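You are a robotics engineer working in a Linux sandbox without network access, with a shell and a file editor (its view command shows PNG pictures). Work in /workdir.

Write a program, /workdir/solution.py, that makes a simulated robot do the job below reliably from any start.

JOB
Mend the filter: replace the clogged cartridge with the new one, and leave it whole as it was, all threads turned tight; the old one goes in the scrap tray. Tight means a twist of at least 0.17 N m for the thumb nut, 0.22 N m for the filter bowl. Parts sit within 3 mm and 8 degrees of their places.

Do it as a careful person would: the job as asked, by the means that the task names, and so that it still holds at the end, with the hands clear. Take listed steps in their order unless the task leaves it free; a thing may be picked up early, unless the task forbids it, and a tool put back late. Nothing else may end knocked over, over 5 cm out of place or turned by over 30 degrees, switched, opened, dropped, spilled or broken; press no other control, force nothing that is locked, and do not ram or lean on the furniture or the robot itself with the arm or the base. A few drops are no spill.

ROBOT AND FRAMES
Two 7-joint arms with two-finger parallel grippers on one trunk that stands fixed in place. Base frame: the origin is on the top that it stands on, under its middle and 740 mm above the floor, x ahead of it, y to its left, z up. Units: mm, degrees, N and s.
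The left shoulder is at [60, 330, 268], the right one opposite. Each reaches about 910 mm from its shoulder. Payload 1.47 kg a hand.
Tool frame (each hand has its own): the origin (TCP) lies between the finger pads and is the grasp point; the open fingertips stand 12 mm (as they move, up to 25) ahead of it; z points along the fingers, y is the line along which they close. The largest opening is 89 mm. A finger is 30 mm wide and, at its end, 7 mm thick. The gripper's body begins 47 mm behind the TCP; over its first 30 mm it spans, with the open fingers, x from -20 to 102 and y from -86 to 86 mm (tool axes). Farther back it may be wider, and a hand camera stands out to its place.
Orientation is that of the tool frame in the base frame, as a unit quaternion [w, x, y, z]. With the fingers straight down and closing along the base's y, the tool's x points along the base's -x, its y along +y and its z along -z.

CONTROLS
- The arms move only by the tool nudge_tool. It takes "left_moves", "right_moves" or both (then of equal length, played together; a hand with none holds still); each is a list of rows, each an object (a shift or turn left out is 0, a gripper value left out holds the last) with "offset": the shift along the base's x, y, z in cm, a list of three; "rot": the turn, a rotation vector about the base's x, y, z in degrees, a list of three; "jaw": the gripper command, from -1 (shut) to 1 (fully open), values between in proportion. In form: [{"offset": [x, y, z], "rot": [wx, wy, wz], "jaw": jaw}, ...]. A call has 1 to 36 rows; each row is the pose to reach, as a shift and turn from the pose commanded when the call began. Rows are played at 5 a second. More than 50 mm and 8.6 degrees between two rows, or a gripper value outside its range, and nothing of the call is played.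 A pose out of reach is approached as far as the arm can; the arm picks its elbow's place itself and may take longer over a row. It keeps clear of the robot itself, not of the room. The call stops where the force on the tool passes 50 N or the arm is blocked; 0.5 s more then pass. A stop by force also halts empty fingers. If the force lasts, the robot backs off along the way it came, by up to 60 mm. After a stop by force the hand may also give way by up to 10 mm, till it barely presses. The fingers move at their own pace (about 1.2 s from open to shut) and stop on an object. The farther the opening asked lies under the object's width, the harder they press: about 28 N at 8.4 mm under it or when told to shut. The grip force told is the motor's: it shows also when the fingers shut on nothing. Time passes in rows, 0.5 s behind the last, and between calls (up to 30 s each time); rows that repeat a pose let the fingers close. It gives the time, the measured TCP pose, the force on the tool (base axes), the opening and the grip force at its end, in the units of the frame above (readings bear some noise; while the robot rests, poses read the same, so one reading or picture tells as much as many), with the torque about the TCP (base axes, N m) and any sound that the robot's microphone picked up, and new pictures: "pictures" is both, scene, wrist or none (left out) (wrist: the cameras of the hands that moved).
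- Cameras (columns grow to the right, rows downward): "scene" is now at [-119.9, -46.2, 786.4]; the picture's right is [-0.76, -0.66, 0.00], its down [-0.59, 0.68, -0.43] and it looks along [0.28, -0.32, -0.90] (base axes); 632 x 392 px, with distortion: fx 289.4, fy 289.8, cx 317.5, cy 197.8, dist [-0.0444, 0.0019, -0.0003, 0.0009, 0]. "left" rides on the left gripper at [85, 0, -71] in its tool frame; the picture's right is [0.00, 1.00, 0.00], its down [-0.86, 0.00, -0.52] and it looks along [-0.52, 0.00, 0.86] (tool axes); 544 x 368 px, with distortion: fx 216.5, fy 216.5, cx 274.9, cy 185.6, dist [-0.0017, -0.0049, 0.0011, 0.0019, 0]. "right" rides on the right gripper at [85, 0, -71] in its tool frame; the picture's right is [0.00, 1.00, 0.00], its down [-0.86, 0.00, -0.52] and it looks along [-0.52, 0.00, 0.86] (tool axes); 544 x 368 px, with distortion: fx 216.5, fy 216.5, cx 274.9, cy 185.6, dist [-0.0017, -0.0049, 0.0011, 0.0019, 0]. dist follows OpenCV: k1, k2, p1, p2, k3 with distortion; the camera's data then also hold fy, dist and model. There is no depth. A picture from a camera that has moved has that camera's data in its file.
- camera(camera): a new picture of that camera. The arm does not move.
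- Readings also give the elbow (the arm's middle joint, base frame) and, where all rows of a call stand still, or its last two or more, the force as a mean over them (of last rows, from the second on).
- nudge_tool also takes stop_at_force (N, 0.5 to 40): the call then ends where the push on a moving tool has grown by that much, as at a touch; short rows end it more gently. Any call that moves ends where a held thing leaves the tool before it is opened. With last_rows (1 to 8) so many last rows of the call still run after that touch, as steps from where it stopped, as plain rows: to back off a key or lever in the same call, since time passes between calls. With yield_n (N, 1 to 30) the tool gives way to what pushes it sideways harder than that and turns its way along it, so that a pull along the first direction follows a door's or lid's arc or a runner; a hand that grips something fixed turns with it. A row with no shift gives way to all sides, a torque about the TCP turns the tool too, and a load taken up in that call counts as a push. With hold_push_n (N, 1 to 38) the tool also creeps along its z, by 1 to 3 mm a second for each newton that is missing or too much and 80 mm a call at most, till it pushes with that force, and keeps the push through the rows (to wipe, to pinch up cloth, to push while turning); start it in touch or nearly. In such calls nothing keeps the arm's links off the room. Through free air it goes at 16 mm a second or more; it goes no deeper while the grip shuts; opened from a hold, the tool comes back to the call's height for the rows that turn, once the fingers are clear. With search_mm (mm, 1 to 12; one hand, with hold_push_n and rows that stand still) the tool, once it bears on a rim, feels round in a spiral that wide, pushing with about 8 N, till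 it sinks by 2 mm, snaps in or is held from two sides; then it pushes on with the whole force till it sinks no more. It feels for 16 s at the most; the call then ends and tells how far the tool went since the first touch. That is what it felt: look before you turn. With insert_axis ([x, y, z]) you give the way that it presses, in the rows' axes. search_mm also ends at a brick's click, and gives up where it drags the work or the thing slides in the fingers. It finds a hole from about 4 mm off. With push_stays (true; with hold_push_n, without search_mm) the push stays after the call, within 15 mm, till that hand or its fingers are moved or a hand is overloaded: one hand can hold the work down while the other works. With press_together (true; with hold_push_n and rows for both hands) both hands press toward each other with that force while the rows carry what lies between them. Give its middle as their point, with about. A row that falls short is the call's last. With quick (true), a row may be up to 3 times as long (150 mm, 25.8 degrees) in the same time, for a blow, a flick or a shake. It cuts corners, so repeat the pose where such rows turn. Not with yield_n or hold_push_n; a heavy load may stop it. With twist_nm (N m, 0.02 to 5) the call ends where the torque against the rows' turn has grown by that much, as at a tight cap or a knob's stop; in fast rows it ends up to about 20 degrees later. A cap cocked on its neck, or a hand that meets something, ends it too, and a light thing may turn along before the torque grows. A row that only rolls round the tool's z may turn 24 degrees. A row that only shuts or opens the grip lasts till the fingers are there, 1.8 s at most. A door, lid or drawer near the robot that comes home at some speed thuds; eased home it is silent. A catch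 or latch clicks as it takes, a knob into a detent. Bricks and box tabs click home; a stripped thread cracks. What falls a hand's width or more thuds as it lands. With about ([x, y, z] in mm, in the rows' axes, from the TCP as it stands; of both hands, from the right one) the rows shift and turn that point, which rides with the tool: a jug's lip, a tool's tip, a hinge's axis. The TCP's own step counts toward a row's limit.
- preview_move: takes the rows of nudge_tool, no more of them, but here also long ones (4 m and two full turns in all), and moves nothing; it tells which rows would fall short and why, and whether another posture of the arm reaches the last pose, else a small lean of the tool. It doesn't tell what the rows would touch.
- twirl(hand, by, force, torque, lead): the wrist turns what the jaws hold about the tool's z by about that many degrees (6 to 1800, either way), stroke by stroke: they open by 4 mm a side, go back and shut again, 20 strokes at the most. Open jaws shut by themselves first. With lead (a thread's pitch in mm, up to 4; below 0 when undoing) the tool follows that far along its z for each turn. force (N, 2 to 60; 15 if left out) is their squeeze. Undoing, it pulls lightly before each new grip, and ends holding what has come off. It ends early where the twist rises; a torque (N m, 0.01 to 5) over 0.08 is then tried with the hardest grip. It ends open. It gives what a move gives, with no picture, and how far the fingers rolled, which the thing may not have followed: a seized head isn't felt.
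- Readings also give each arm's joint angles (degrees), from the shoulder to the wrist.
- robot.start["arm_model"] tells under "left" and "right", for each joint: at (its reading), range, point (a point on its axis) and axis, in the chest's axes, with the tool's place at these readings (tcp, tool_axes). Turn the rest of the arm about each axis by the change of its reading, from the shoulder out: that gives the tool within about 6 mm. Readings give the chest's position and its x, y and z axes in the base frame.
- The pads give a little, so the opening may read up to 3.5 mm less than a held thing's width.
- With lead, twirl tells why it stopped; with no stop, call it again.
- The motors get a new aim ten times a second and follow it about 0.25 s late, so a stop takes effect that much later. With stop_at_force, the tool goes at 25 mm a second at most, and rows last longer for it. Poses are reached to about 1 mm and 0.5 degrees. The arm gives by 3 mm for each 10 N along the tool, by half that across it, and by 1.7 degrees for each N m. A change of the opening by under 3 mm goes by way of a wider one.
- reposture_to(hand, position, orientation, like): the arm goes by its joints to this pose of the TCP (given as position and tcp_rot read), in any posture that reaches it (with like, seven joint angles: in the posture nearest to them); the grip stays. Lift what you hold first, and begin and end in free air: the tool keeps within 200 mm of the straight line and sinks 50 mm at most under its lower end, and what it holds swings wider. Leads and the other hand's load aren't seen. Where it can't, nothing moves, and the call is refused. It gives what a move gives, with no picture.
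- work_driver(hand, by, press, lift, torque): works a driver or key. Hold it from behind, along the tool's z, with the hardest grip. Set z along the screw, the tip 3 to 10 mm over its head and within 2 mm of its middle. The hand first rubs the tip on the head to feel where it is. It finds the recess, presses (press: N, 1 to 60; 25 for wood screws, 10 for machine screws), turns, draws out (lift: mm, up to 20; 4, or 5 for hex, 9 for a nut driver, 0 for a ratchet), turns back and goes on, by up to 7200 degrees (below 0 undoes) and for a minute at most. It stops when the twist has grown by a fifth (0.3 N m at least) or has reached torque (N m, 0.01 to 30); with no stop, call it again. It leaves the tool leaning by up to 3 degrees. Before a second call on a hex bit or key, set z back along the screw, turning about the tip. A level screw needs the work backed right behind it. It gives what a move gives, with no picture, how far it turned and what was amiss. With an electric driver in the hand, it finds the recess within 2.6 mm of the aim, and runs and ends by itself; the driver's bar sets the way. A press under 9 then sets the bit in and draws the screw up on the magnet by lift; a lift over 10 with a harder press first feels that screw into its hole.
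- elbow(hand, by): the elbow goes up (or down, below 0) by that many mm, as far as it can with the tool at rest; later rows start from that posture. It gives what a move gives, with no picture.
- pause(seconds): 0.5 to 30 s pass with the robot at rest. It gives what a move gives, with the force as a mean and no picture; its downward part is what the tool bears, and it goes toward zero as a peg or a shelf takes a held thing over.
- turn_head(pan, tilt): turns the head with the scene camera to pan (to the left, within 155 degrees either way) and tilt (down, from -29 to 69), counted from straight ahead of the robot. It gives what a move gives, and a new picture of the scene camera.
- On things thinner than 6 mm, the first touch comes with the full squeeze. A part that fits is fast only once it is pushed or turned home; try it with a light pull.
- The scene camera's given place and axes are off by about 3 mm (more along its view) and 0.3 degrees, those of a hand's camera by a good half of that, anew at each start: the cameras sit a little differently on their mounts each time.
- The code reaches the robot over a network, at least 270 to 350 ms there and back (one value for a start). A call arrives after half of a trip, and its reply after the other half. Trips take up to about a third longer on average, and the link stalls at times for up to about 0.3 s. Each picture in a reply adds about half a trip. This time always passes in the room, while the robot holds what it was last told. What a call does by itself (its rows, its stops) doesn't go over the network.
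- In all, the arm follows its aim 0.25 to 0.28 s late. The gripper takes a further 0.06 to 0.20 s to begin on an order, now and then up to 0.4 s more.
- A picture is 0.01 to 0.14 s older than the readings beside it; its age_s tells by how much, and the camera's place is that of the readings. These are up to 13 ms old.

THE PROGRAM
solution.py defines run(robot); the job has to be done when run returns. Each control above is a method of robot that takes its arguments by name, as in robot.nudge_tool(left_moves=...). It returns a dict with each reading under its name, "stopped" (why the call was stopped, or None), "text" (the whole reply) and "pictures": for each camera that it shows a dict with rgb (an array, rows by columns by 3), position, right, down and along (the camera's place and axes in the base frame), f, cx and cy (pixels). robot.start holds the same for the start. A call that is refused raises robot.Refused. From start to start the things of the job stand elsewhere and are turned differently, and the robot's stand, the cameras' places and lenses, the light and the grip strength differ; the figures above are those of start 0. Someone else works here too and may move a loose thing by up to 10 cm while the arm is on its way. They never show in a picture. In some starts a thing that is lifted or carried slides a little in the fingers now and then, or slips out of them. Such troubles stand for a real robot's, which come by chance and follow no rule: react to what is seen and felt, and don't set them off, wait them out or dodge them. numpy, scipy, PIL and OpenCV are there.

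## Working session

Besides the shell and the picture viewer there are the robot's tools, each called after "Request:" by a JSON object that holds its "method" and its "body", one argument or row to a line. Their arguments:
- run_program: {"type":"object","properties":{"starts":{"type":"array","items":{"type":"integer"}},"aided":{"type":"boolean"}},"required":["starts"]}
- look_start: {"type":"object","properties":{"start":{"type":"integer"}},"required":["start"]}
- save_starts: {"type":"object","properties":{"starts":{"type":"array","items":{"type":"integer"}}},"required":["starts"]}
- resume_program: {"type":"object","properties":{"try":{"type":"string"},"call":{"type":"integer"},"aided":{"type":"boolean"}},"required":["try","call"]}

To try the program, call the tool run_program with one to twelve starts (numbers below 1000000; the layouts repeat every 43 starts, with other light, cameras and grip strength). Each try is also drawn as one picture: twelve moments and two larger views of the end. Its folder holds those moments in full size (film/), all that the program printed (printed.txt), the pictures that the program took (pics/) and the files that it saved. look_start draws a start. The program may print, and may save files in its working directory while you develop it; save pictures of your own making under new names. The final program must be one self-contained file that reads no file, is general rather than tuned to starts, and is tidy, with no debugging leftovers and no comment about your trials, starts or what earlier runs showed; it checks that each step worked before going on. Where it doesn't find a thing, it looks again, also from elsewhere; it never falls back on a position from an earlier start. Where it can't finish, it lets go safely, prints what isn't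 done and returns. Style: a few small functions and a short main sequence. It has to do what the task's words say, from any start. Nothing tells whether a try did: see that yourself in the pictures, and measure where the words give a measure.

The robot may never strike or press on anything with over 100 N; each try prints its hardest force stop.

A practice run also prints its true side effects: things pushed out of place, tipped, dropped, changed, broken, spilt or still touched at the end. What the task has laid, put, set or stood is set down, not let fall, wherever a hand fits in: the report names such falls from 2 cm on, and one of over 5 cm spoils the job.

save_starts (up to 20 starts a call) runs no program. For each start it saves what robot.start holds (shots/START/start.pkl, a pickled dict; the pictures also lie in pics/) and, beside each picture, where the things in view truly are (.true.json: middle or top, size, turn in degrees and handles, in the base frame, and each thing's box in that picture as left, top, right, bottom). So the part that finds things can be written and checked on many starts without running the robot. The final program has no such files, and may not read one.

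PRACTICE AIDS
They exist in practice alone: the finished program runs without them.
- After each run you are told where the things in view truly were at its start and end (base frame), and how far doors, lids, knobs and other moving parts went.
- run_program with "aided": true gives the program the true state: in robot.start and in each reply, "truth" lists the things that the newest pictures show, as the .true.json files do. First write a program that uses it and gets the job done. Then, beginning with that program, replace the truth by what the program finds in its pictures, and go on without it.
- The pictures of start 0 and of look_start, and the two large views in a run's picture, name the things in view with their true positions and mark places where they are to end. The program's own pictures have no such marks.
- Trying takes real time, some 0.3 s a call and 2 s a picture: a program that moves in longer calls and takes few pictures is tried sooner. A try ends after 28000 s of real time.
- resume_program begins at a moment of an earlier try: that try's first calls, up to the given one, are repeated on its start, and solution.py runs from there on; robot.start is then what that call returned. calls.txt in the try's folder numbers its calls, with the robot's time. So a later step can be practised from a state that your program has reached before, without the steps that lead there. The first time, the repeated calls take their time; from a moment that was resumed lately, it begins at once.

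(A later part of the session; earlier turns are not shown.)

View /workdir/ov0.png

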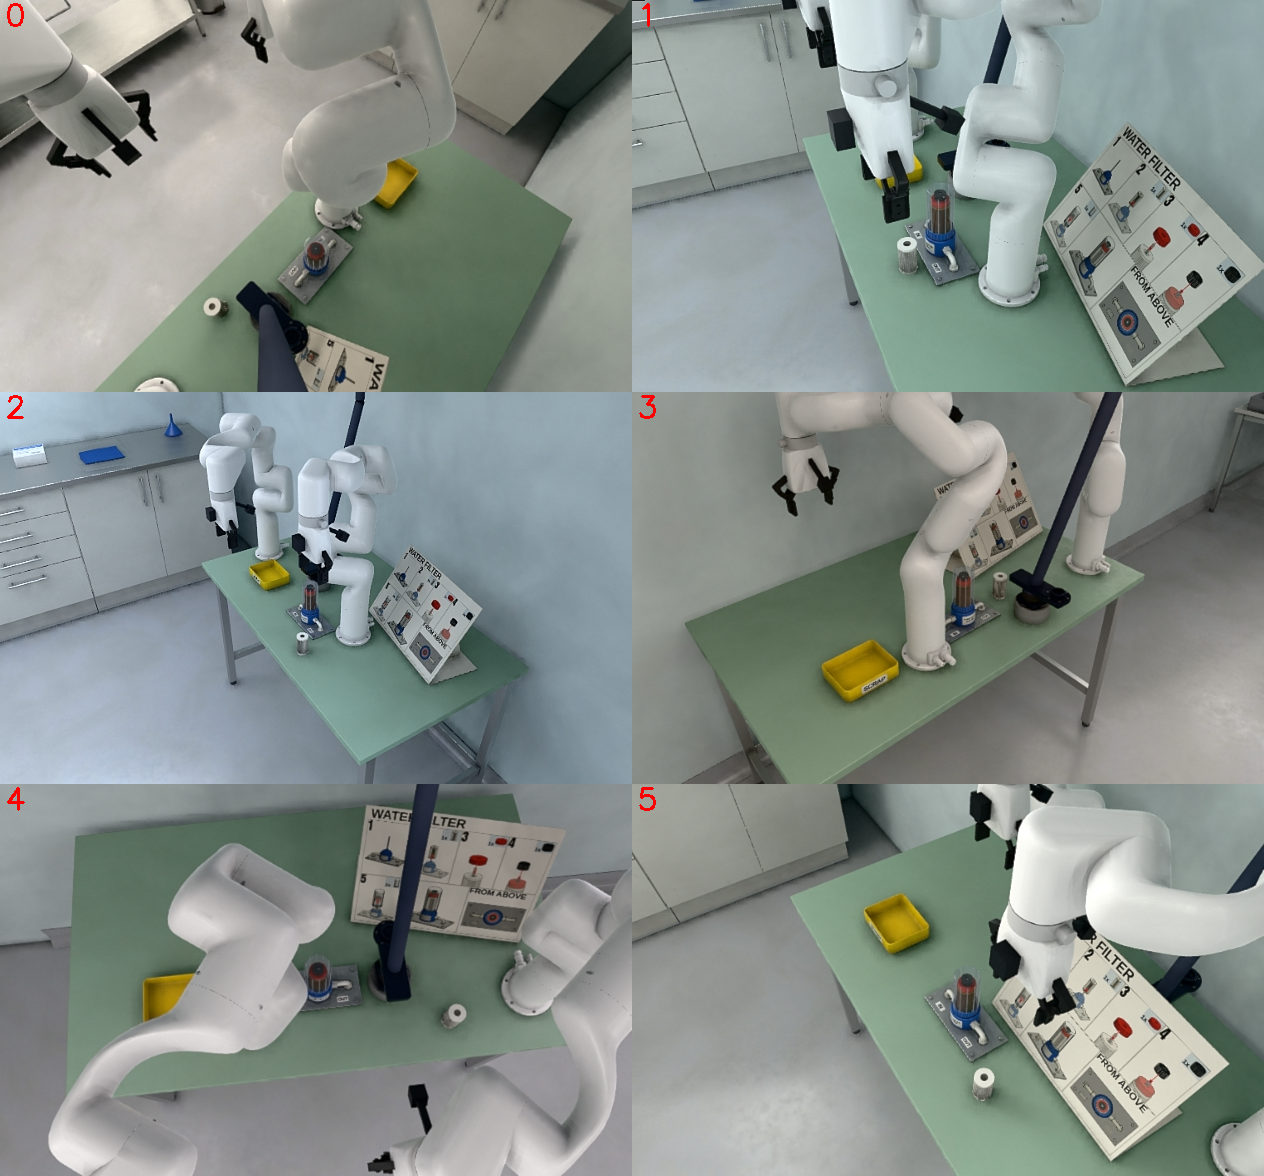

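View /workdir/ov1.png

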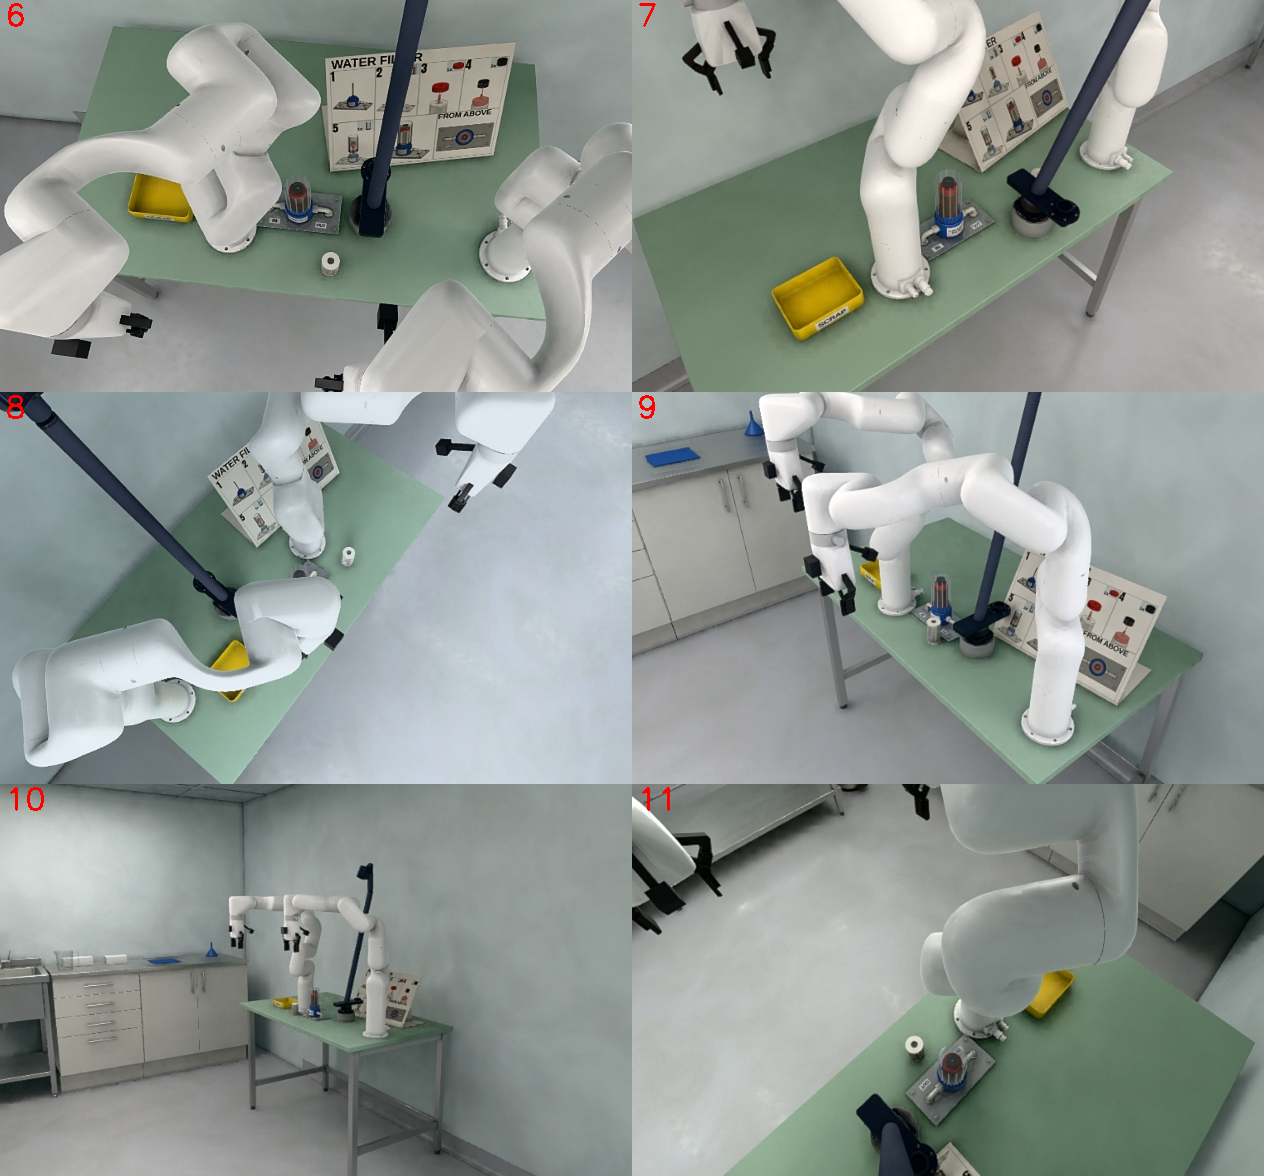

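View /workdir/ov2.png

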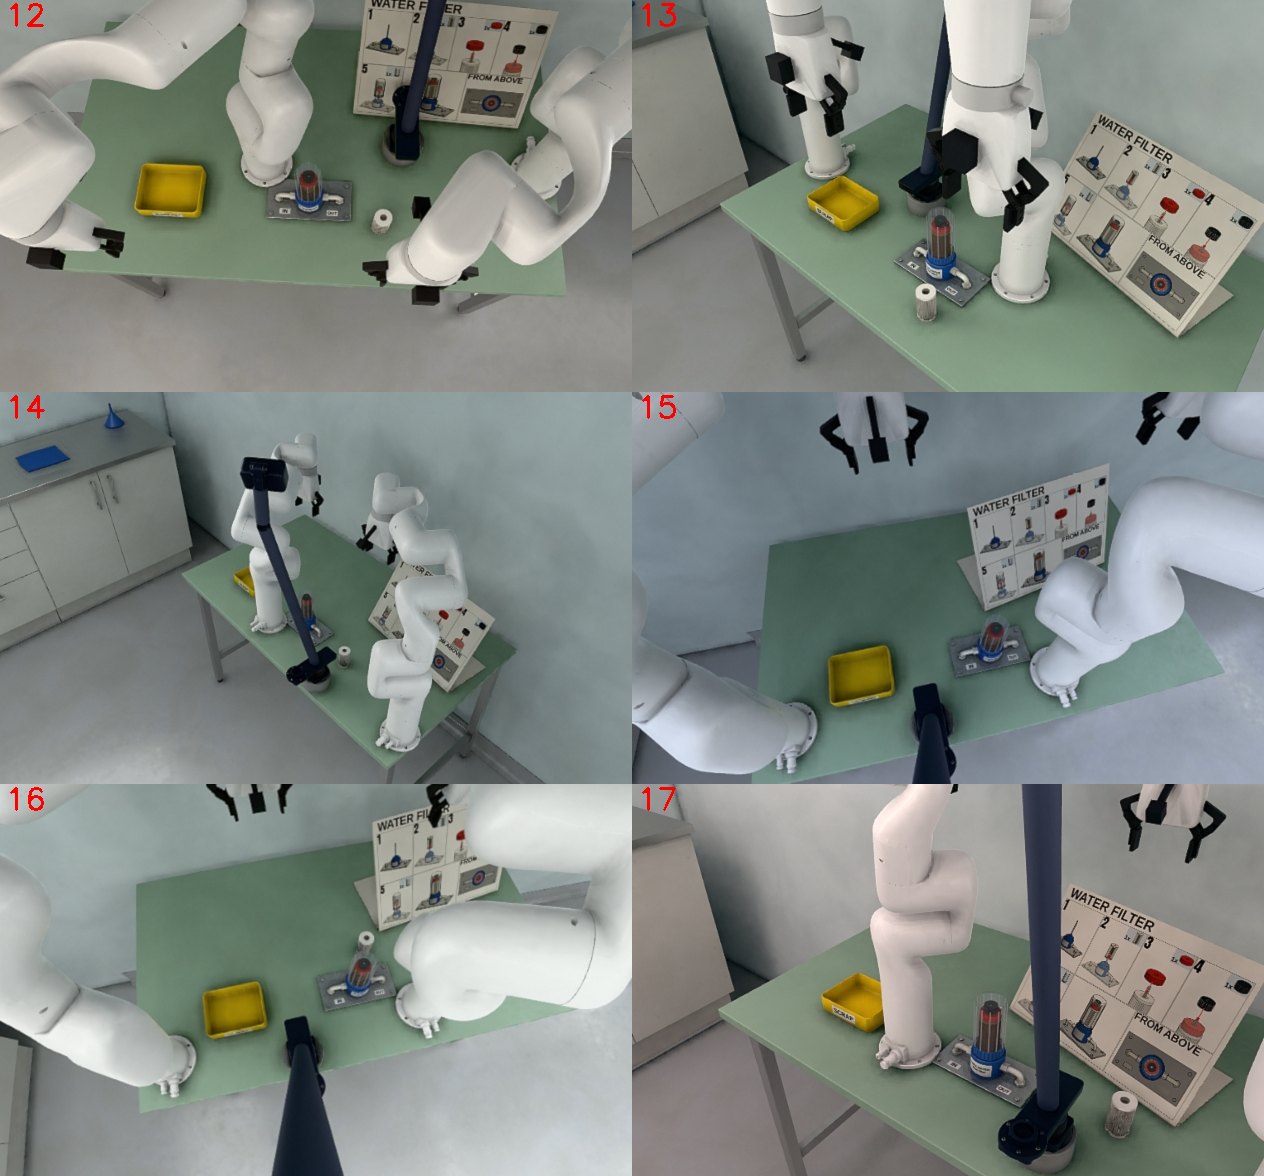

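View /workdir/ov3.png

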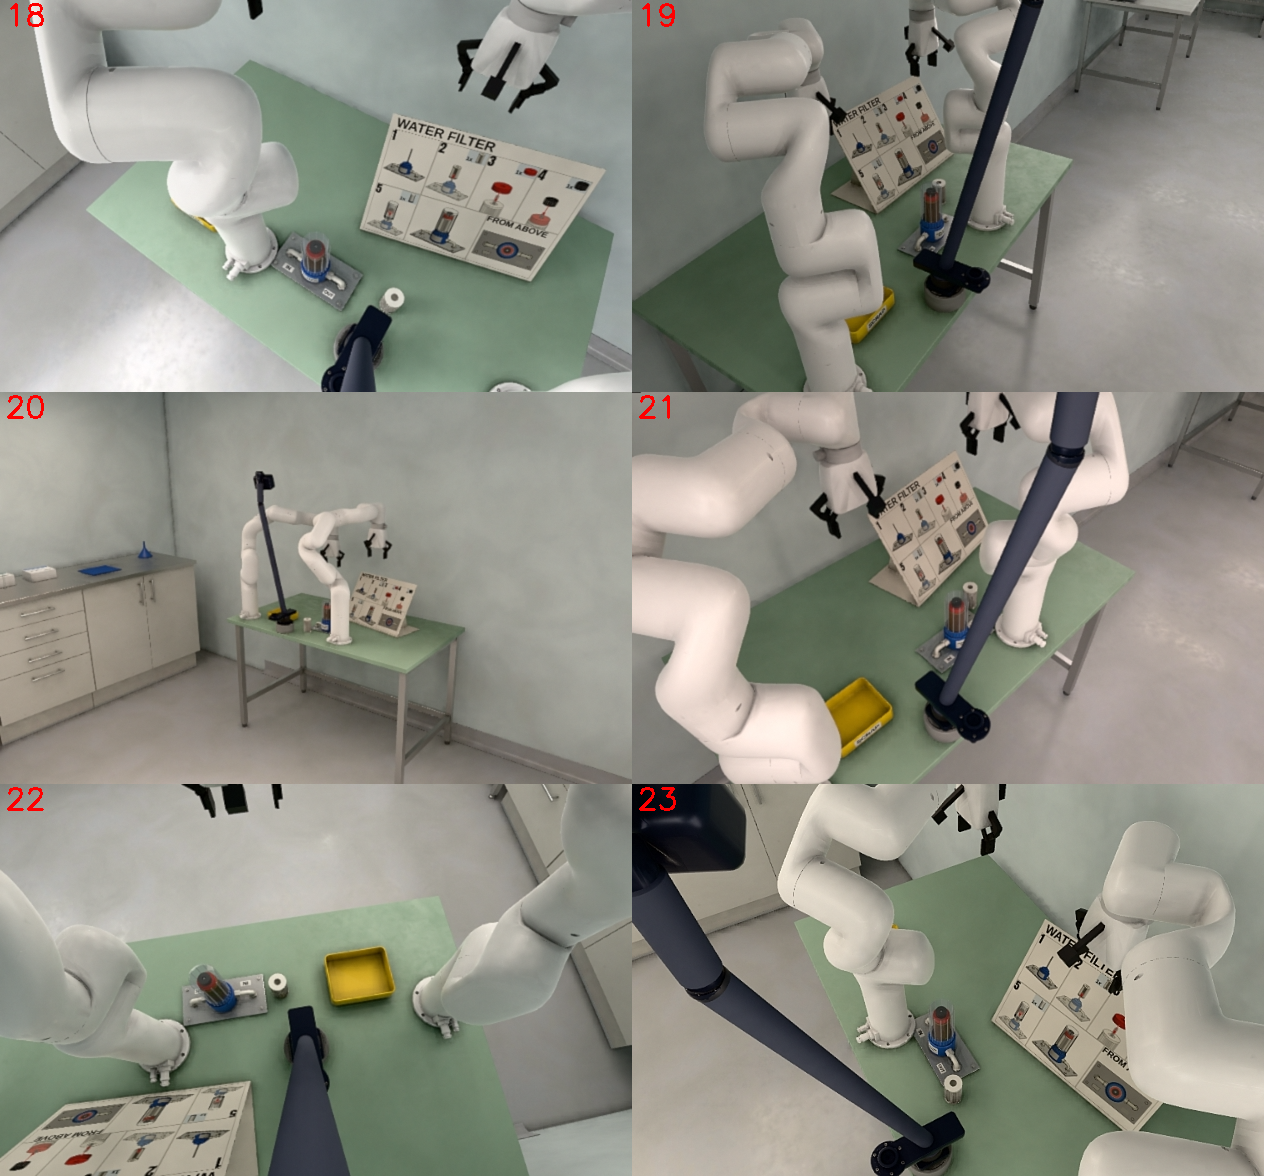

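View /workdir/ov4.png

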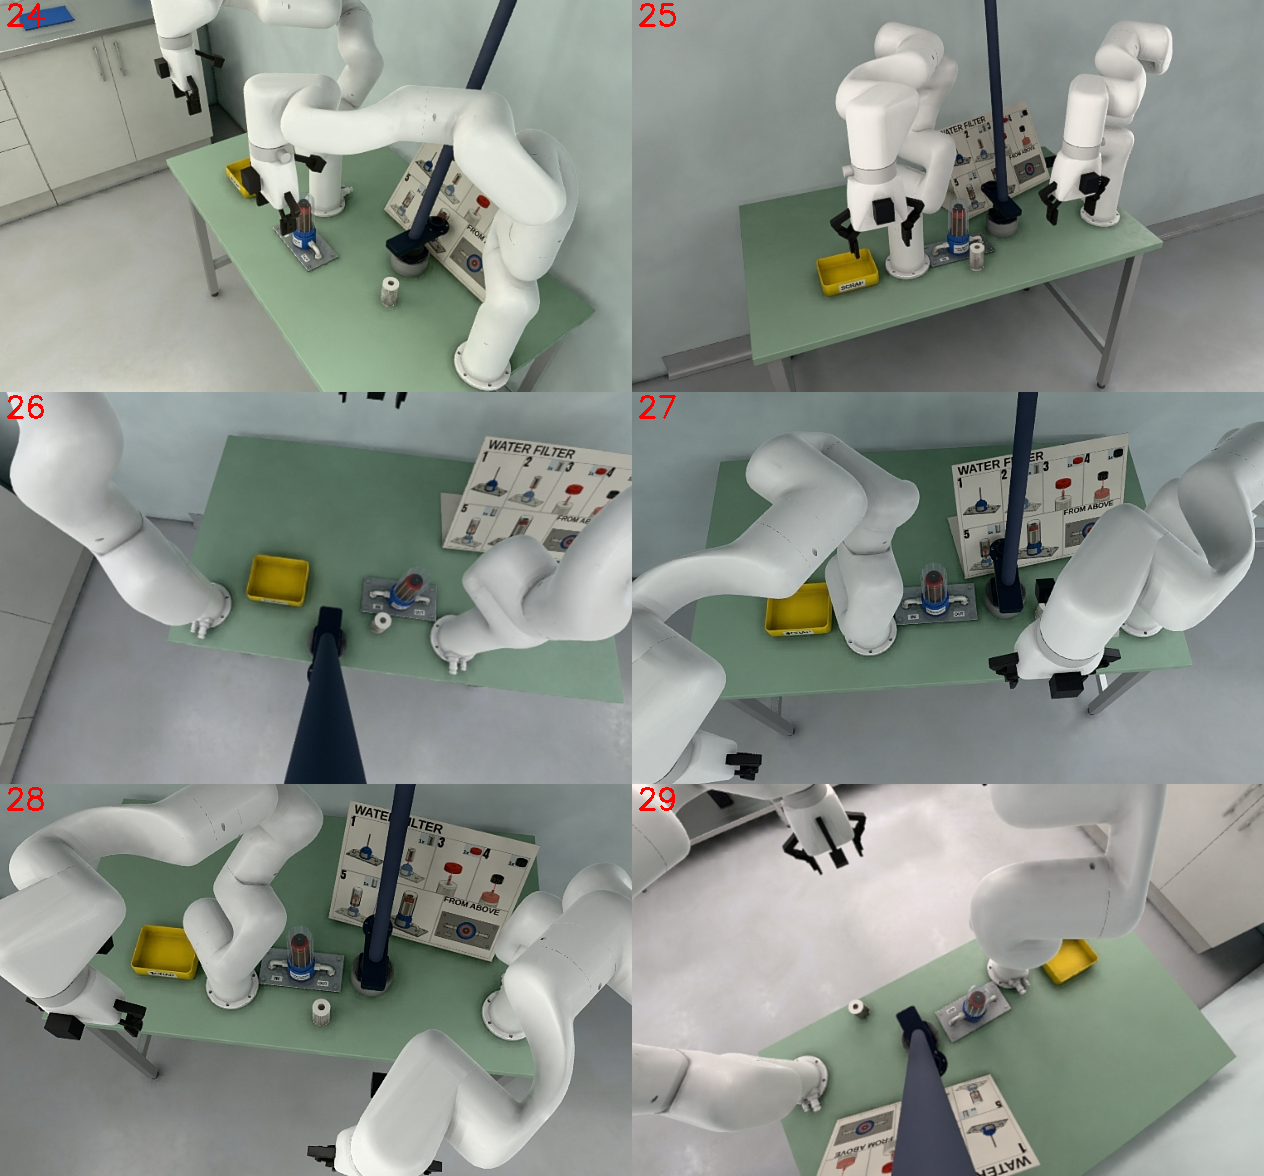

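```bash
cd /workdir; cat > solution.py <<'E'
import numpy as np, time
def run(robot):
    s=robot.start
    print(s.get('truth'))
    T={t['name']:t for t in s['truth']}
    F=np.array(T['filter bowl']['centre'],float)
    for h in ('left','right'):
        p=np.array(s[h+'_position'])
        for yaw in (0,90,-90,170,-170):
            rows=[]
            for z in (300,150,110):
                rows.append({'offset':list((np.array([F[0],F[1],z])-p)/10),'rot':[0,0,yaw]})
            t=time.time()
            try:
                r=robot.preview_move(**{h+'_moves':rows})
                print(h,yaw,round(time.time()-t,1),{k:v for k,v in r.items() if k!='text'} if yaw==0 else '',r['text'])
            except robot.Refused as e:
                print(h,yaw,'refused',e)
E
```

```text
(no output)
```

Request:
{"method": "run_program", "body": {
  "starts": [0],
  "aided": true
}}

```text
start 0: the program ran to its end; ended at 3 s after 10 calls; force stops 0; side effects: none; picture: runs/004_start0/film.png
truly, at the start (base frame, mm): new cartridge middle [109.0, 79.0, 35.0], turned 99.0 degrees; seal plate middle [0.0, -170.0, 137.0], turned 90.0 degrees; thumb nut middle [0.0, -170.0, 149.0], turned 90.0 degrees; filter bowl middle [0.0, -170.0, 109.0], turned 90.0 degrees; clogged cartridge middle [0.0, -170.0, 97.0], turned 90.0 degrees; scrap tray top [0.0, -500.0, 4.0], turned 90.0 degrees
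truly, at the end (base frame, mm): new cartridge middle [109.0, 79.0, 35.0], turned 99.0 degrees; seal plate middle [0.0, -170.0, 137.0], turned 90.0 degrees; thumb nut middle [0.0, -170.0, 149.0], turned 90.0 degrees; filter bowl middle [0.0, -170.0, 109.0], turned 90.0 degrees; clogged cartridge middle [0.0, -170.0, 97.0], turned 90.0 degrees; scrap tray top [0.0, -500.0, 4.0], turned 90.0 degrees
degrees about the base axes)
left 170 1.2  left hand would fall short: row 1, 2, 3 (row 1: the arm would meet the other arm; short by 106.0 mm and 51.0 degrees; no clear posture reaches the last pose from here; it does with the tool turned by [-3.0, -15.0, 0.0] degrees about the base axes)
left -170 0.8  left hand would fall short: row 1, 2, 3 (row 1: joint 1, 7 at its end (1 is at the shoulder); short by 136.0 mm and 66.0 degrees; no clear posture reaches the last pose from here; it does with the tool turned by [3.0, -15.0, 0.0] degrees about the base axes)
right 0 0.8 {'stopped': None, 'right hand would fall short': "row 1, 2, 3 (row 1: the arm would meet the robot's body; short by 169.0 mm and 0.0 degrees; another posture of the arm reaches the last pose)", 'truth': [{'name': 'new cartridge', 'centre': [109.0, 79.0, 35.0], 'size': [40.0, 40.0, 70.0], 'yaw': 99.0, 'tilt': 0, 'foot_top_z': [0.0, 70.0]}, {'name': 'seal plate', 'centre': [0.0, -170.0, 137.0], 'size': [37.0, 37.0, 11.0], 'yaw': 90.0, 'tilt': 0, 'foot_top_z': [132.0, 143.0]}, {'name': 'thumb nut', 'centre': [0.0, -170.0, 149.0], 'size': [25.0, 25.0, 13.0], 'yaw': 90.0, 'tilt': 0, 'foot_top_z': [143.0, 156.0]}, {'name': 'filter bowl', 'centre': [0.0, -170.0, 109.0], 'size': [57.0, 57.0, 118.0], 'yaw': 90.0, 'tilt': 0, 'foot_top_z': [50.0, 168.0]}, {'name': 'clogged cartridge', 'centre': [0.0, -170.0, 97.0], 'size':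 [40.0, 40.0, 70.0], 'yaw': 90.0, 'tilt': 0, 'foot_top_z': [62.0, 132.0]}, {'name': 'scrap tray', 'top': [0.0, -500.0, 4.0], 'size': [140.0, 110.0], 'yaw': 90.0}], 'pictures': {}} right hand would fall short: row 1, 2, 3 (row 1: the arm would meet the robot's body; short by 169.0 mm and 0.0 degrees; another posture of the arm reaches the last pose)
right 90 0.6  right hand would fall short: row 1, 2, 3 (row 1: the arm would meet the robot's body; short by 127.0 mm and 27.0 degrees; another posture of the arm reaches the last pose)
right -90 1.2  right hand would fall short: row 1, 2, 3 (row 1: the arm would meet the robot's body; short by 258.0 mm and 53.0 degrees; another posture of the arm reaches the last pose)
right 170 1.2  right hand would fall short: row 1, 2, 3 (row 1: the arm would meet the robot's body; short by 188.0 mm and 73.0 degrees; another posture of the arm reaches the last pose)
right -170 1.3  right hand would fall short: row 1, 2, 3 (row 1: the arm would meet the robot's body; short by 273.0 mm and 106.0 degrees; another posture of the arm reaches the last pose)
```

```bash
cd /workdir; ls runs/004_start0 runs/004_start0/film; cut -c1-330 runs/004_start0/printed.txt | sed -n 2,6p; cat runs/004_start0/calls.txt | cut -c1-200 | head -3
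```

```text
runs/004_start0:
calls.txt
film
film.png
pics
printed.txt
solution.py

runs/004_start0/film:
00_0s.png
01_0s.png
02_0s.png
03_0s.png
04_0s.png
05_0s.png
06_3s.png
07_3s.png
08_3s.png
09_3s.png
10_3s.png
11_3s.png
left 0 1.1 {'stopped': None, 'left hand would fall short': 'row 1, 2, 3 (row 1: the arm would meet the other arm; short by 127.0 mm and 0.0 degrees; no clear posture reaches the last pose from here; it does with the tool turned by [-15.0, 0.0, 0.0] degrees about the base axes)', 'truth': [{'name': 'new cartridge', 'centre': [109
left 90 1.2  left hand would fall short: row 1, 2, 3 (row 1: the arm would meet the other arm; short by 143.0 mm and 37.0 degrees; no clear posture reaches the last pose from here; it does with the tool turned by [0.0, -15.0, 0.0] degrees about the base axes)
left -90 1.0  left hand would fall short: row 1, 2, 3 (row 1: the arm would meet the other arm; short by 80.0 mm and 20.0 degrees; no clear posture reaches the last pose from here; it does with the tool turned by [0.0, -15.0, 0.0] degrees about the base axes)
left 170 1.2  left hand would fall short: row 1, 2, 3 (row 1: the arm would meet the other arm; short by 106.0 mm and 51.0 degrees; no clear posture reaches the last pose from here; it does with the tool turned by [-3.0, -15.0, 0.0] degrees about the base axes)
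left -170 0.8  left hand would fall short: row 1, 2, 3 (row 1: joint 1, 7 at its end (1 is at the shoulder); short by 136.0 mm and 66.0 degrees; no clear posture reaches the last pose from here; it does with the tool turned by [3.0, -15.0, 0.0] degrees about the base axes)
1 0.2 s preview_move
2 0.6 s preview_move
3 0.9 s preview_move
```

View /workdir/runs/004_start0/film.png

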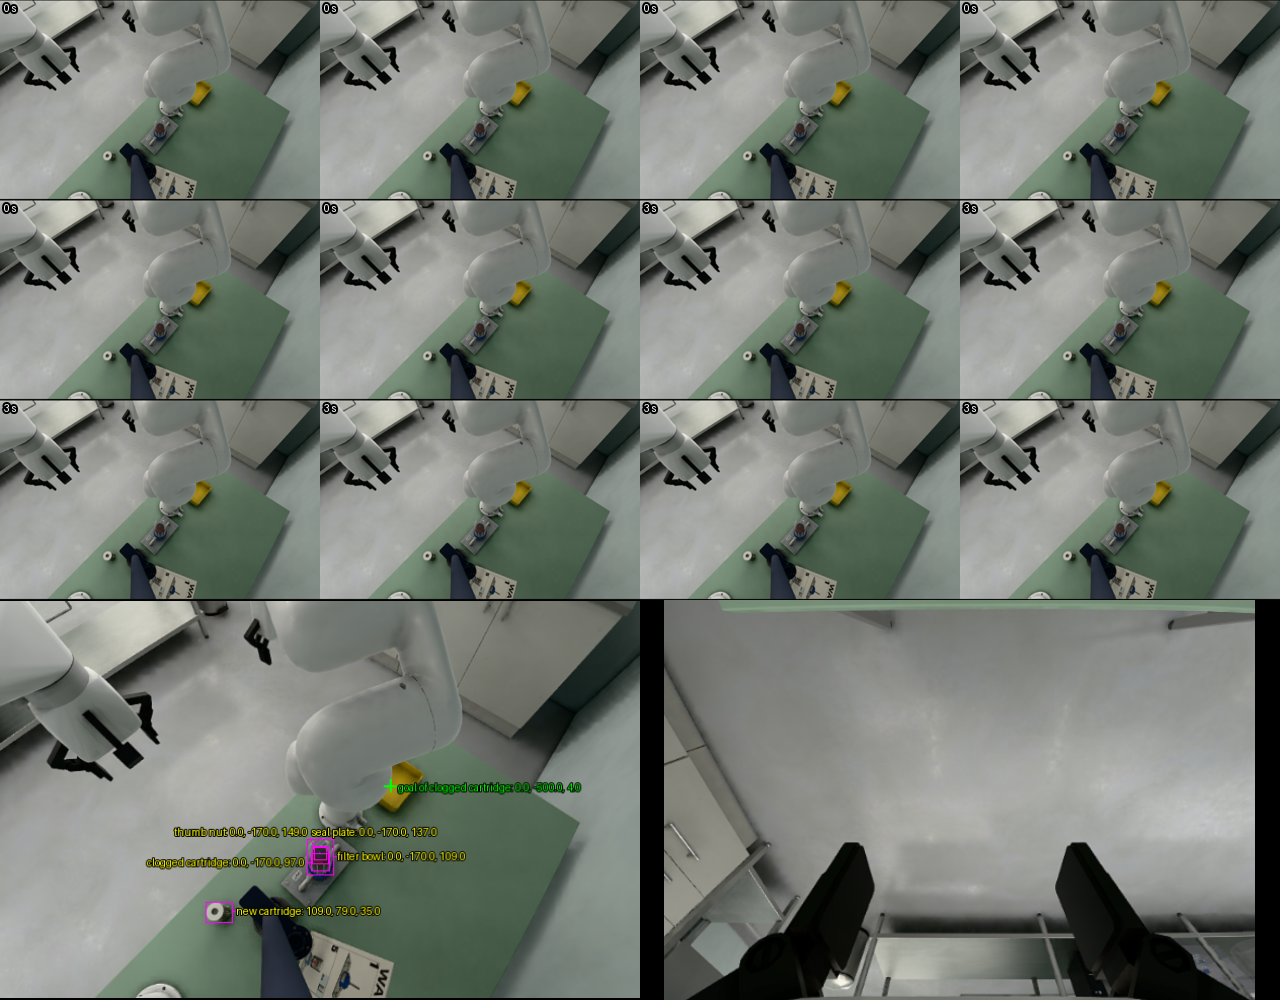

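```bash
cd /workdir; mkdir -p dev; cat > dev/kin.py <<'E'
import numpy as np, cv2
def Rx(a): c,s=np.cos(a),np.sin(a); return np.array([[1,0,0],[0,c,-s],[0,s,c]])
def Rz(a): c,s=np.cos(a),np.sin(a); return np.array([[c,-s,0],[s,c,0],[0,0,1]])
OFF=np.array([[0,0,268],[0,0,0],[0,-293,0],[52.5,0,0],[77.5,-342.5,0],[0,0,0],[76,97,0]],float)
TW=np.radians([0,-90,90,90,90,90,-90])
BASE={'left':np.array([60.,330,0]),'right':np.array([60.,-330,0])}
SG={'left':np.array([-1,1,-1,1,-1,1,-1]),'right':np.ones(7)}
def frames(h,q):
    p=BASE[h].copy();R=np.eye(3);out=[]
    for o,t,a in zip(OFF,TW,np.radians(q*SG[h])):
        p=p+R@o;R=R@Rx(t)@Rz(a);out.append((p,R))
    return out
def project(p,X):
    X=np.atleast_2d(X)-p['position']
    z=X@p['along'];x=X@p['right']/z;y=X@p['down']/z
    k1,k2,p1,p2,k3=p.get('dist',[0]*5);r=x*x+y*y;g=1+k1*r+k2*r*r+k3*r**3
    return np.c_[p['cx']+p['f']*(x*g+2*p1*x*y+p2*(r+2*x*x)),p['cy']+p.get('fy',p['f'])*(y*g+p1*(r+2*y*y)+2*p2*x*y)],z
E
cat > dev/t1.py <<'E'
import pickle,sys,json; sys.path.insert(0,'dev')
from kin import *
from scipy.spatial.transform import Rotation as Ro
np.set_printoptions(precision=2,suppress=True)
for s in (0,1,5):
    d=pickle.load(open(f'shots/{s}/start.pkl','rb'))
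    for h in BASE:
        q=np.array(d[h+'_joint angles']);p,R=frames(h,q)[-1]
        Rt=Ro.from_quat(np.roll(d[h+'_tcp_rot'],-1)).as_matrix()
        print(h,R.T@(np.array(d[h+'_position'])-p),Ro.from_matrix(R.T@Rt).as_rotvec(degrees=True),frames(h,q)[3][0],d[h+'_elbow'])
for s in range(30):
    for c in ['scene']:
        T={t['name']:t for t in json.load(open(f'shots/{s}/pics/000_{c}.true.json'))['things']}
        if 'leaflet' in T: print(s,T['filter bowl']['centre'],{k:v for k,v in T['leaflet'].items() if k not in('box','name')})
    d=pickle.load(open(f'shots/{s}/start.pkl','rb'))
    print(s,d['left_joint angles'],d['right_joint angles'],d['arm_model']['left']['point'][0],d['arm_model']['right']['point'][0]) if s<8 else 0
E
python3 dev/t1.py
```

```text
left [ 31.02  45.1  243.79] [-11.11   7.83  -0.15] [ 75.62 305.04 564.21] [76.8, 304.2, 561.6]
right [458.09 227.42 412.52] [-40.56  63.56  15.61] [ -16.02 -216.39  532.42] [-16.6, -216.8, 533.4]
left [ 383.06 -184.91  439.67] [ 41.78  57.33 -18.72] [-27.93 186.06 513.26] [-27.5, 186.3, 513.2]
right [-7.47 11.1  97.45] [-5.91 -4.14 -0.01] [  82.86 -295.62  562.79] [81.4, -294.1, 559.5]
left [ -0.76  -0.89 146.99] [ 0.32 -0.24 -0.  ] [103.67 284.35 558.88] [104.4, 282.7, 559.6]
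right [ 332.19 -246.73  465.33] [ 67.56  54.49 -28.55] [ -59.78 -557.3   418.31] [-59.1, -559.6, 418.3]
0 [51.0, -4.5, 3.9, 96.8, 0.3, 87.7, -125.2] [-48.7, -36.7, 19.9, 128.5, 11.7, 86.6, 146.8] [60.0, 330.0, 0.0] [60.0, -330.0, 0.0]
1 [-52.0, -43.8, 21.6, 126.7, 14.8, 94.9, 145.2] [49.0, -2.2, 5.8, 86.4, 0.2, 95.8, -125.2] [60.0, 330.0, 0.0] [60.0, -330.0, 0.0]
2 [-46.0, -33.4, 10.4, 112.2, 5.8, 100.7, 143.8] [44.6, 4.0, 4.2, 91.4, -0.3, 84.5, -131.2] [60.0, 330.0, 0.0] [60.0, -330.0, 0.0]
3 [100.0, 170.0, 109.0] {'centre': [360.0, -172.0, 133.0], 'size': [420.0, 193.0, 265.0], 'yaw': -81.0, 'tilt': 0, 'foot_top_z': [0.0, 265.0]}
3 [-37.2, -29.6, 14.4, 125.9, 7.1, 83.0, 154.5] [43.8, 4.3, 3.7, 82.0, -0.3, 93.7, -132.6] [60.0, 330.0, 0.0] [60.0, -330.0, 0.0]
4 [43.7, 5.3, 6.3, 96.6, -0.6, 78.2, -129.9] [-63.3, -28.7, 33.3, 111.5, 15.3, 92.9, 147.5] [60.0, 330.0, 0.0] [60.0, -330.0, 0.0]
5 [350.0, -220.0, 109.0] {'centre': [186.0, -9.0, 133.0], 'size': [420.0, 193.0, 265.0], 'yaw': 88.0, 'tilt': 0, 'foot_top_z': [0.0, 265.0]}
5 [42.7, 2.1, 4.3, 89.8, -0.2, 88.1, -133.0] [58.3, -69.2, -19.5, 135.7, -19.6, 111.2, -136.2] [60.0, 330.0, 0.0] [60.0, -330.0, 0.0]
6 [35.2, 0.4, 10.0, 87.6, -0.1, 92.0, -134.8] [-55.5, -39.5, 24.5, 119.7, 15.5, 96.9, 145.8] [60.0, 330.0, 0.0] [60.0, -330.0, 0.0]
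7 [100.0, 170.0, 109.0] {'centre': [336.0, -206.0, 133.0], 'size': [420.0, 193.0, 265.0], 'yaw': -80.0, 'tilt': 0, 'foot_top_z': [0.0, 265.0]}
7 [-54.5, -26.4, 27.2, 117.4, 11.9, 86.4, 149.4] [48.0, 4.9, -1.3, 78.2, 0.1, 96.9, -133.2] [60.0, 330.0, 0.0] [60.0, -330.0, 0.0]
14 [150.0, 220.0, 109.0] {'centre': [416.0, -133.0, 133.0], 'size': [420.0, 193.0, 265.0], 'yaw': -96.0, 'tilt': 0, 'foot_top_z': [0.0, 265.0]}
15 [150.0, -180.0, 109.0] {'centre': [398.0, -390.0, 133.0], 'size': [420.0, 193.0, 265.0], 'yaw': -79.0, 'tilt': 0, 'foot_top_z': [0.0, 265.0]}
16 [150.0, -180.0, 109.0] {'centre': [427.0, -485.0, 133.0], 'size': [420.0, 193.0, 265.0], 'yaw': -81.0, 'tilt': 0, 'foot_top_z': [0.0, 265.0]}
17 [100.0, 170.0, 109.0] {'centre': [321.0, 6.0, 133.0], 'size': [420.0, 193.0, 265.0], 'yaw': -107.0, 'tilt': 0, 'foot_top_z': [0.0, 265.0]}
18 [100.0, 170.0, 109.0] {'centre': [392.0, -46.0, 133.0], 'size': [420.0, 193.0, 265.0], 'yaw': -76.0, 'tilt': 0, 'foot_top_z': [0.0, 265.0]}
19 [150.0, -180.0, 109.0] {'centre': [429.0, -394.0, 133.0], 'size': [420.0, 193.0, 265.0], 'yaw': -93.0, 'tilt': 0, 'foot_top_z': [0.0, 265.0]}
20 [150.0, -180.0, 109.0] {'centre': [410.0, -365.0, 133.0], 'size': [420.0, 193.0, 265.0], 'yaw': -102.0, 'tilt': 0, 'foot_top_z': [0.0, 265.0]}
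21 [150.0, -180.0, 109.0] {'centre': [449.0, -373.0, 133.0], 'size': [420.0, 193.0, 265.0], 'yaw': -77.0, 'tilt': 0, 'foot_top_z': [0.0, 265.0]}
23 [150.0, 220.0, 109.0] {'centre': [442.0, 45.0, 133.0], 'size': [420.0, 193.0, 265.0], 'yaw': -75.0, 'tilt': 0, 'foot_top_z': [0.0, 265.0]}
26 [150.0, -180.0, 109.0] {'centre': [421.0, -504.0, 133.0], 'size': [420.0, 193.0, 265.0], 'yaw': -89.0, 'tilt': 0, 'foot_top_z': [0.0, 265.0]}
```

```bash
cd /workdir; sed -i "s/np.radians(q\*SG\[h\])/np.radians(q*SG[h]*np.array([1,1,1,-1,1,1,1])+np.array([0,0,0,180,0,0,0]))/" dev/kin.py; python3 dev/t1.py | head -6
cat > dev/t2.py <<'E'
import pickle,sys,json; sys.path.insert(0,'dev')
from kin import *
ims=[]
for s,box in ((25,(160,0,560,300)),(2,(170,0,440,270)),(9,(110,0,480,380)),(12,(0,0,632,392))):
    d=pickle.load(open(f'shots/{s}/start.pkl','rb'));p=d['pictures']['scene']
    K=3
    im=cv2.resize(p['rgb'][:,:,::-1],None,fx=K,fy=K,interpolation=cv2.INTER_CUBIC)
    P=lambda X:tuple(((project(p,X)[0][0]+.5)*K).astype(int))
    for h in BASE:
        fr=frames(h,np.array(d[h+'_joint angles']))
        pts=[BASE[h]]+[f[0] for f in fr]
        for a,b in zip(pts,pts[1:]): cv2.line(im,P(a),P(b),(255,0,255),1)
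        for i in (1,3,5):
            o,R=fr[i]
            cv2.line(im,P(o),P(o+100*R[:,2]),(255,0,0),2);cv2.line(im,P(o),P(o-100*R[:,2]),(0,0,255),2)
    im=im[box[1]*K:box[3]*K,box[0]*K:box[2]*K]
    ims.append(cv2.resize(im,None,fx=600/im.shape[0],fy=600/im.shape[0],interpolation=cv2.INTER_AREA))
a=np.hstack(ims[:2]);b=np.hstack(ims[2:]);W=max(a.shape[1],b.shape[1])
cv2.imwrite('v.png',np.vstack([np.pad(x,((0,0),(0,W-x.shape[1]),(0,0))) for x in (a,b)]))
E
python3 dev/t2.py
```

```text
left [ -0.2   -0.03 149.82] [ 0.01 -0.   -0.08] [ 75.62 305.04 564.21] [76.8, 304.2, 561.6]
right [  0.05  -0.09 150.34] [-0.05 -0.03 -0.02] [ -16.02 -216.39  532.42] [-16.6, -216.8, 533.4]
left [  0.03  -0.07 149.84] [-0.01 -0.05 -0.03] [-27.93 186.06 513.26] [-27.5, 186.3, 513.2]
right [  0.29  -0.19 149.72] [-0.02  0.01  0.02] [  82.86 -295.62  562.79] [81.4, -294.1, 559.5]
left [  0.1    0.02 149.93] [ 0.02  0.04 -0.  ] [103.67 284.35 558.88] [104.4, 282.7, 559.6]
right [  0.08  -0.26 149.63] [-0.05  0.02  0.  ] [ -59.78 -557.3   418.31] [-59.1, -559.6, 418.3]
```

View /workdir/v.png

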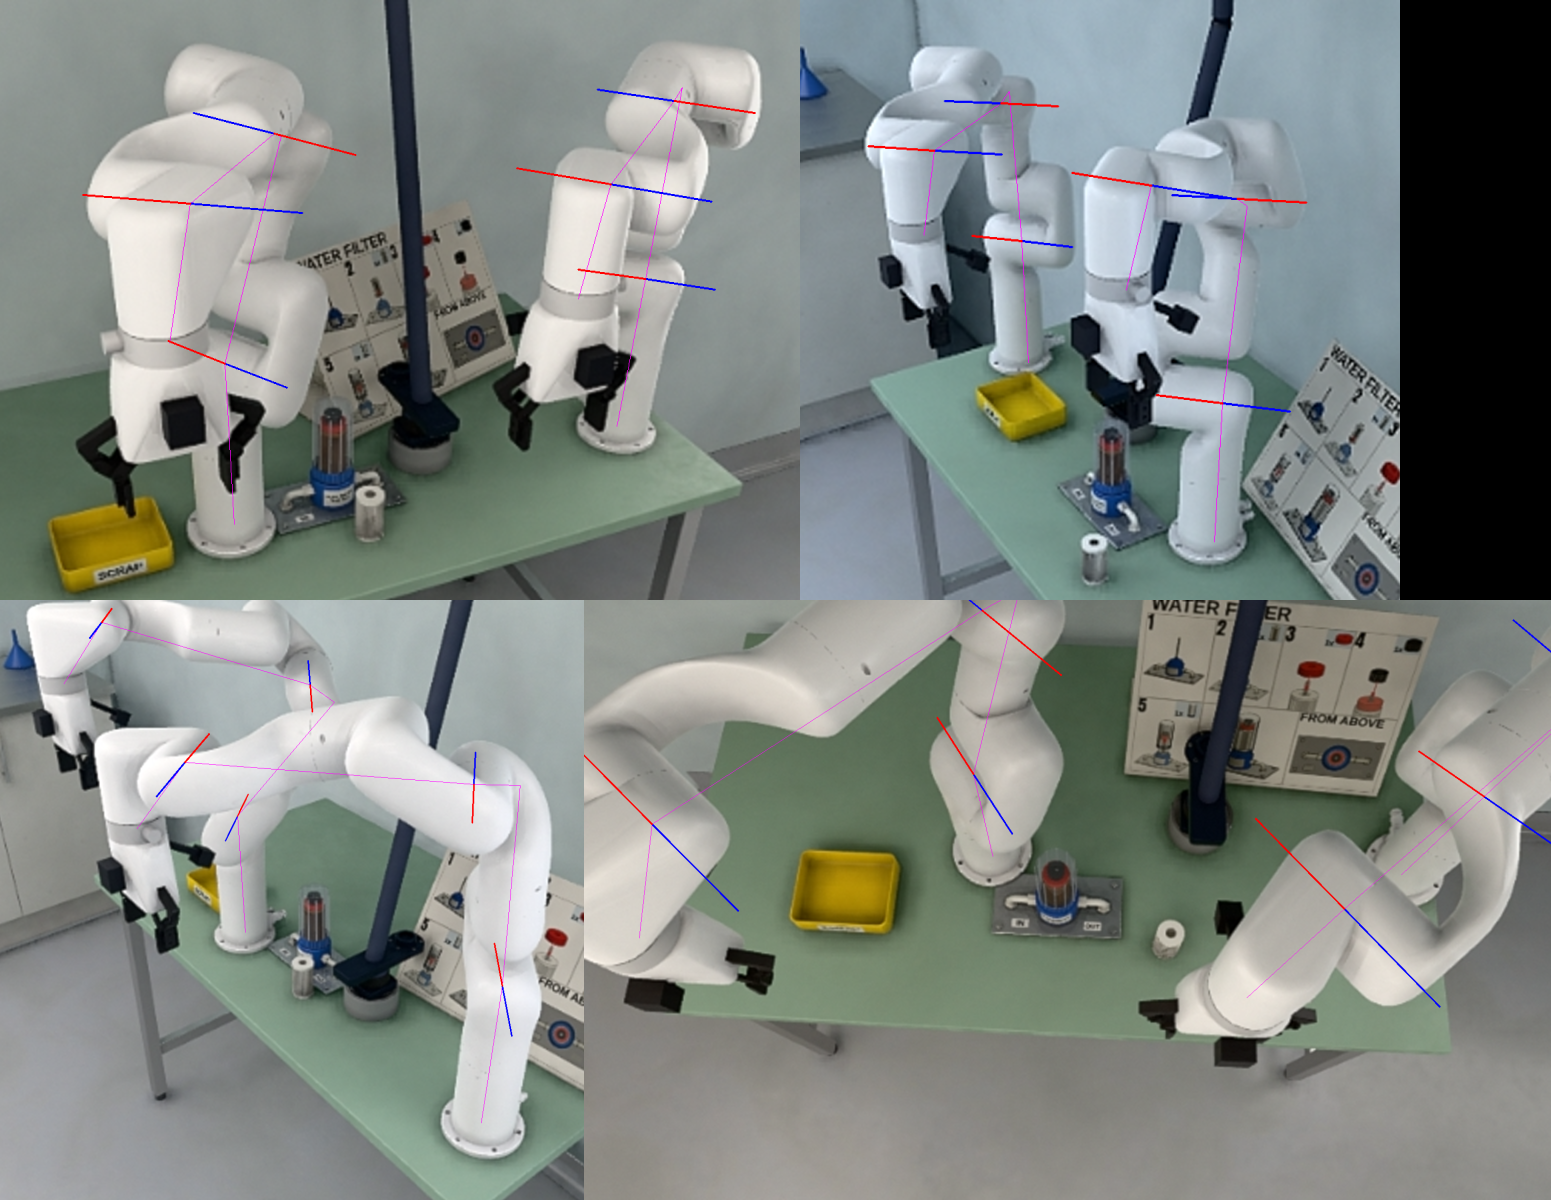

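```bash
cd /workdir; cat >> dev/kin.py <<'E'
# capsules in the right arm's link frames: link, a, b, r
CAPS=[(0,(0,0,-260),(0,0,0),47),(0,(0,0,0),(0,65,0),48),
(1,(0,0,65),(0,-115,65),46),(1,(0,-125,55),(0,-125,0),44),(1,(0,-125,0),(0,-220,0),43),
(2,(0,0,-80),(52,0,0),43),(2,(52,0,0),(52,-60,0),44),
(3,(0,0,60),(70,-100,50),42),(3,(75,-110,40),(77,-110,0),42),(3,(77,-110,0),(77,-210,0),42),
(4,(0,0,-140),(0,70,-70),32),(4,(0,70,-70),(0,65,0),36),
(5,(0,0,-10),(0,0,10),42),(5,(0,0,5),(76,0,5),42),(5,(76,0,0),(76,90,0),42),
(6,(0,0,10),(0,0,70),42),(6,(0,-25,70),(0,25,70),38),(6,(0,-65,100),(0,65,100),22),(6,(0,-50,110),(0,-50,150),14),(6,(0,50,110),(0,50,150),14),
(6,(40,0,50),(90,0,72),20),(6,(-55,0,55),(-55,0,65),28)]
MAST=[((0,0,0),(0,0,40),52),((45,0,75),(-75,0,85),30),((0,0,90),(-135,0,620),22),((-135,0,620),(-140,0,790),24)]
def caps(h,q):
    fr=frames('right',np.array(q));M=np.array([1,1 if h=='right' else -1,1])
    return [((fr[i][0]+fr[i][1]@np.array(a))*M,(fr[i][0]+fr[i][1]@np.array(b))*M,r) for i,a,b,r in CAPS]
E
cat > dev/t2.py <<'E'
import pickle,sys,json; sys.path.insert(0,'dev')
from kin import *
ims=[]
for s,box in ((25,(160,0,560,300)),(14,(170,40,490,380)),(9,(110,0,480,380)),(3,(100,0,552,302))):
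    d=pickle.load(open(f'shots/{s}/start.pkl','rb'));p=d['pictures']['scene']
    K=3
    im=cv2.resize(p['rgb'][:,:,::-1],None,fx=K,fy=K,interpolation=cv2.INTER_CUBIC)
    for C,col in ((caps('left',d['left_joint angles']),(255,0,255)),(caps('right',d['right_joint angles']),(0,0,255)),(MAST,(0,255,255))):
        m=np.zeros(im.shape[:2],np.uint8)
        for a,b,r in C:
            uv,z=project(p,np.linspace(a,b,30))
            for u,zz in zip(uv,z): cv2.circle(m,tuple(((u+.5)*K).astype(int)),int(r*p['f']/zz*K),255,-1)
        cv2.drawContours(im,cv2.findContours(m,cv2.RETR_LIST,cv2.CHAIN_APPROX_NONE)[0],-1,col,1)
    im=im[box[1]*K:box[3]*K,box[0]*K:box[2]*K]
    ims.append(cv2.resize(im,None,fx=550/im.shape[0],fy=550/im.shape[0],interpolation=cv2.INTER_AREA))
a=np.hstack(ims[:2]);b=np.hstack(ims[2:]);W=max(a.shape[1],b.shape[1])
cv2.imwrite('v.png',np.vstack([np.pad(x,((0,0),(0,W-x.shape[1]),(0,0))) for x in (a,b)]))
E
python3 dev/t2.py
```

```text
(no output)
```

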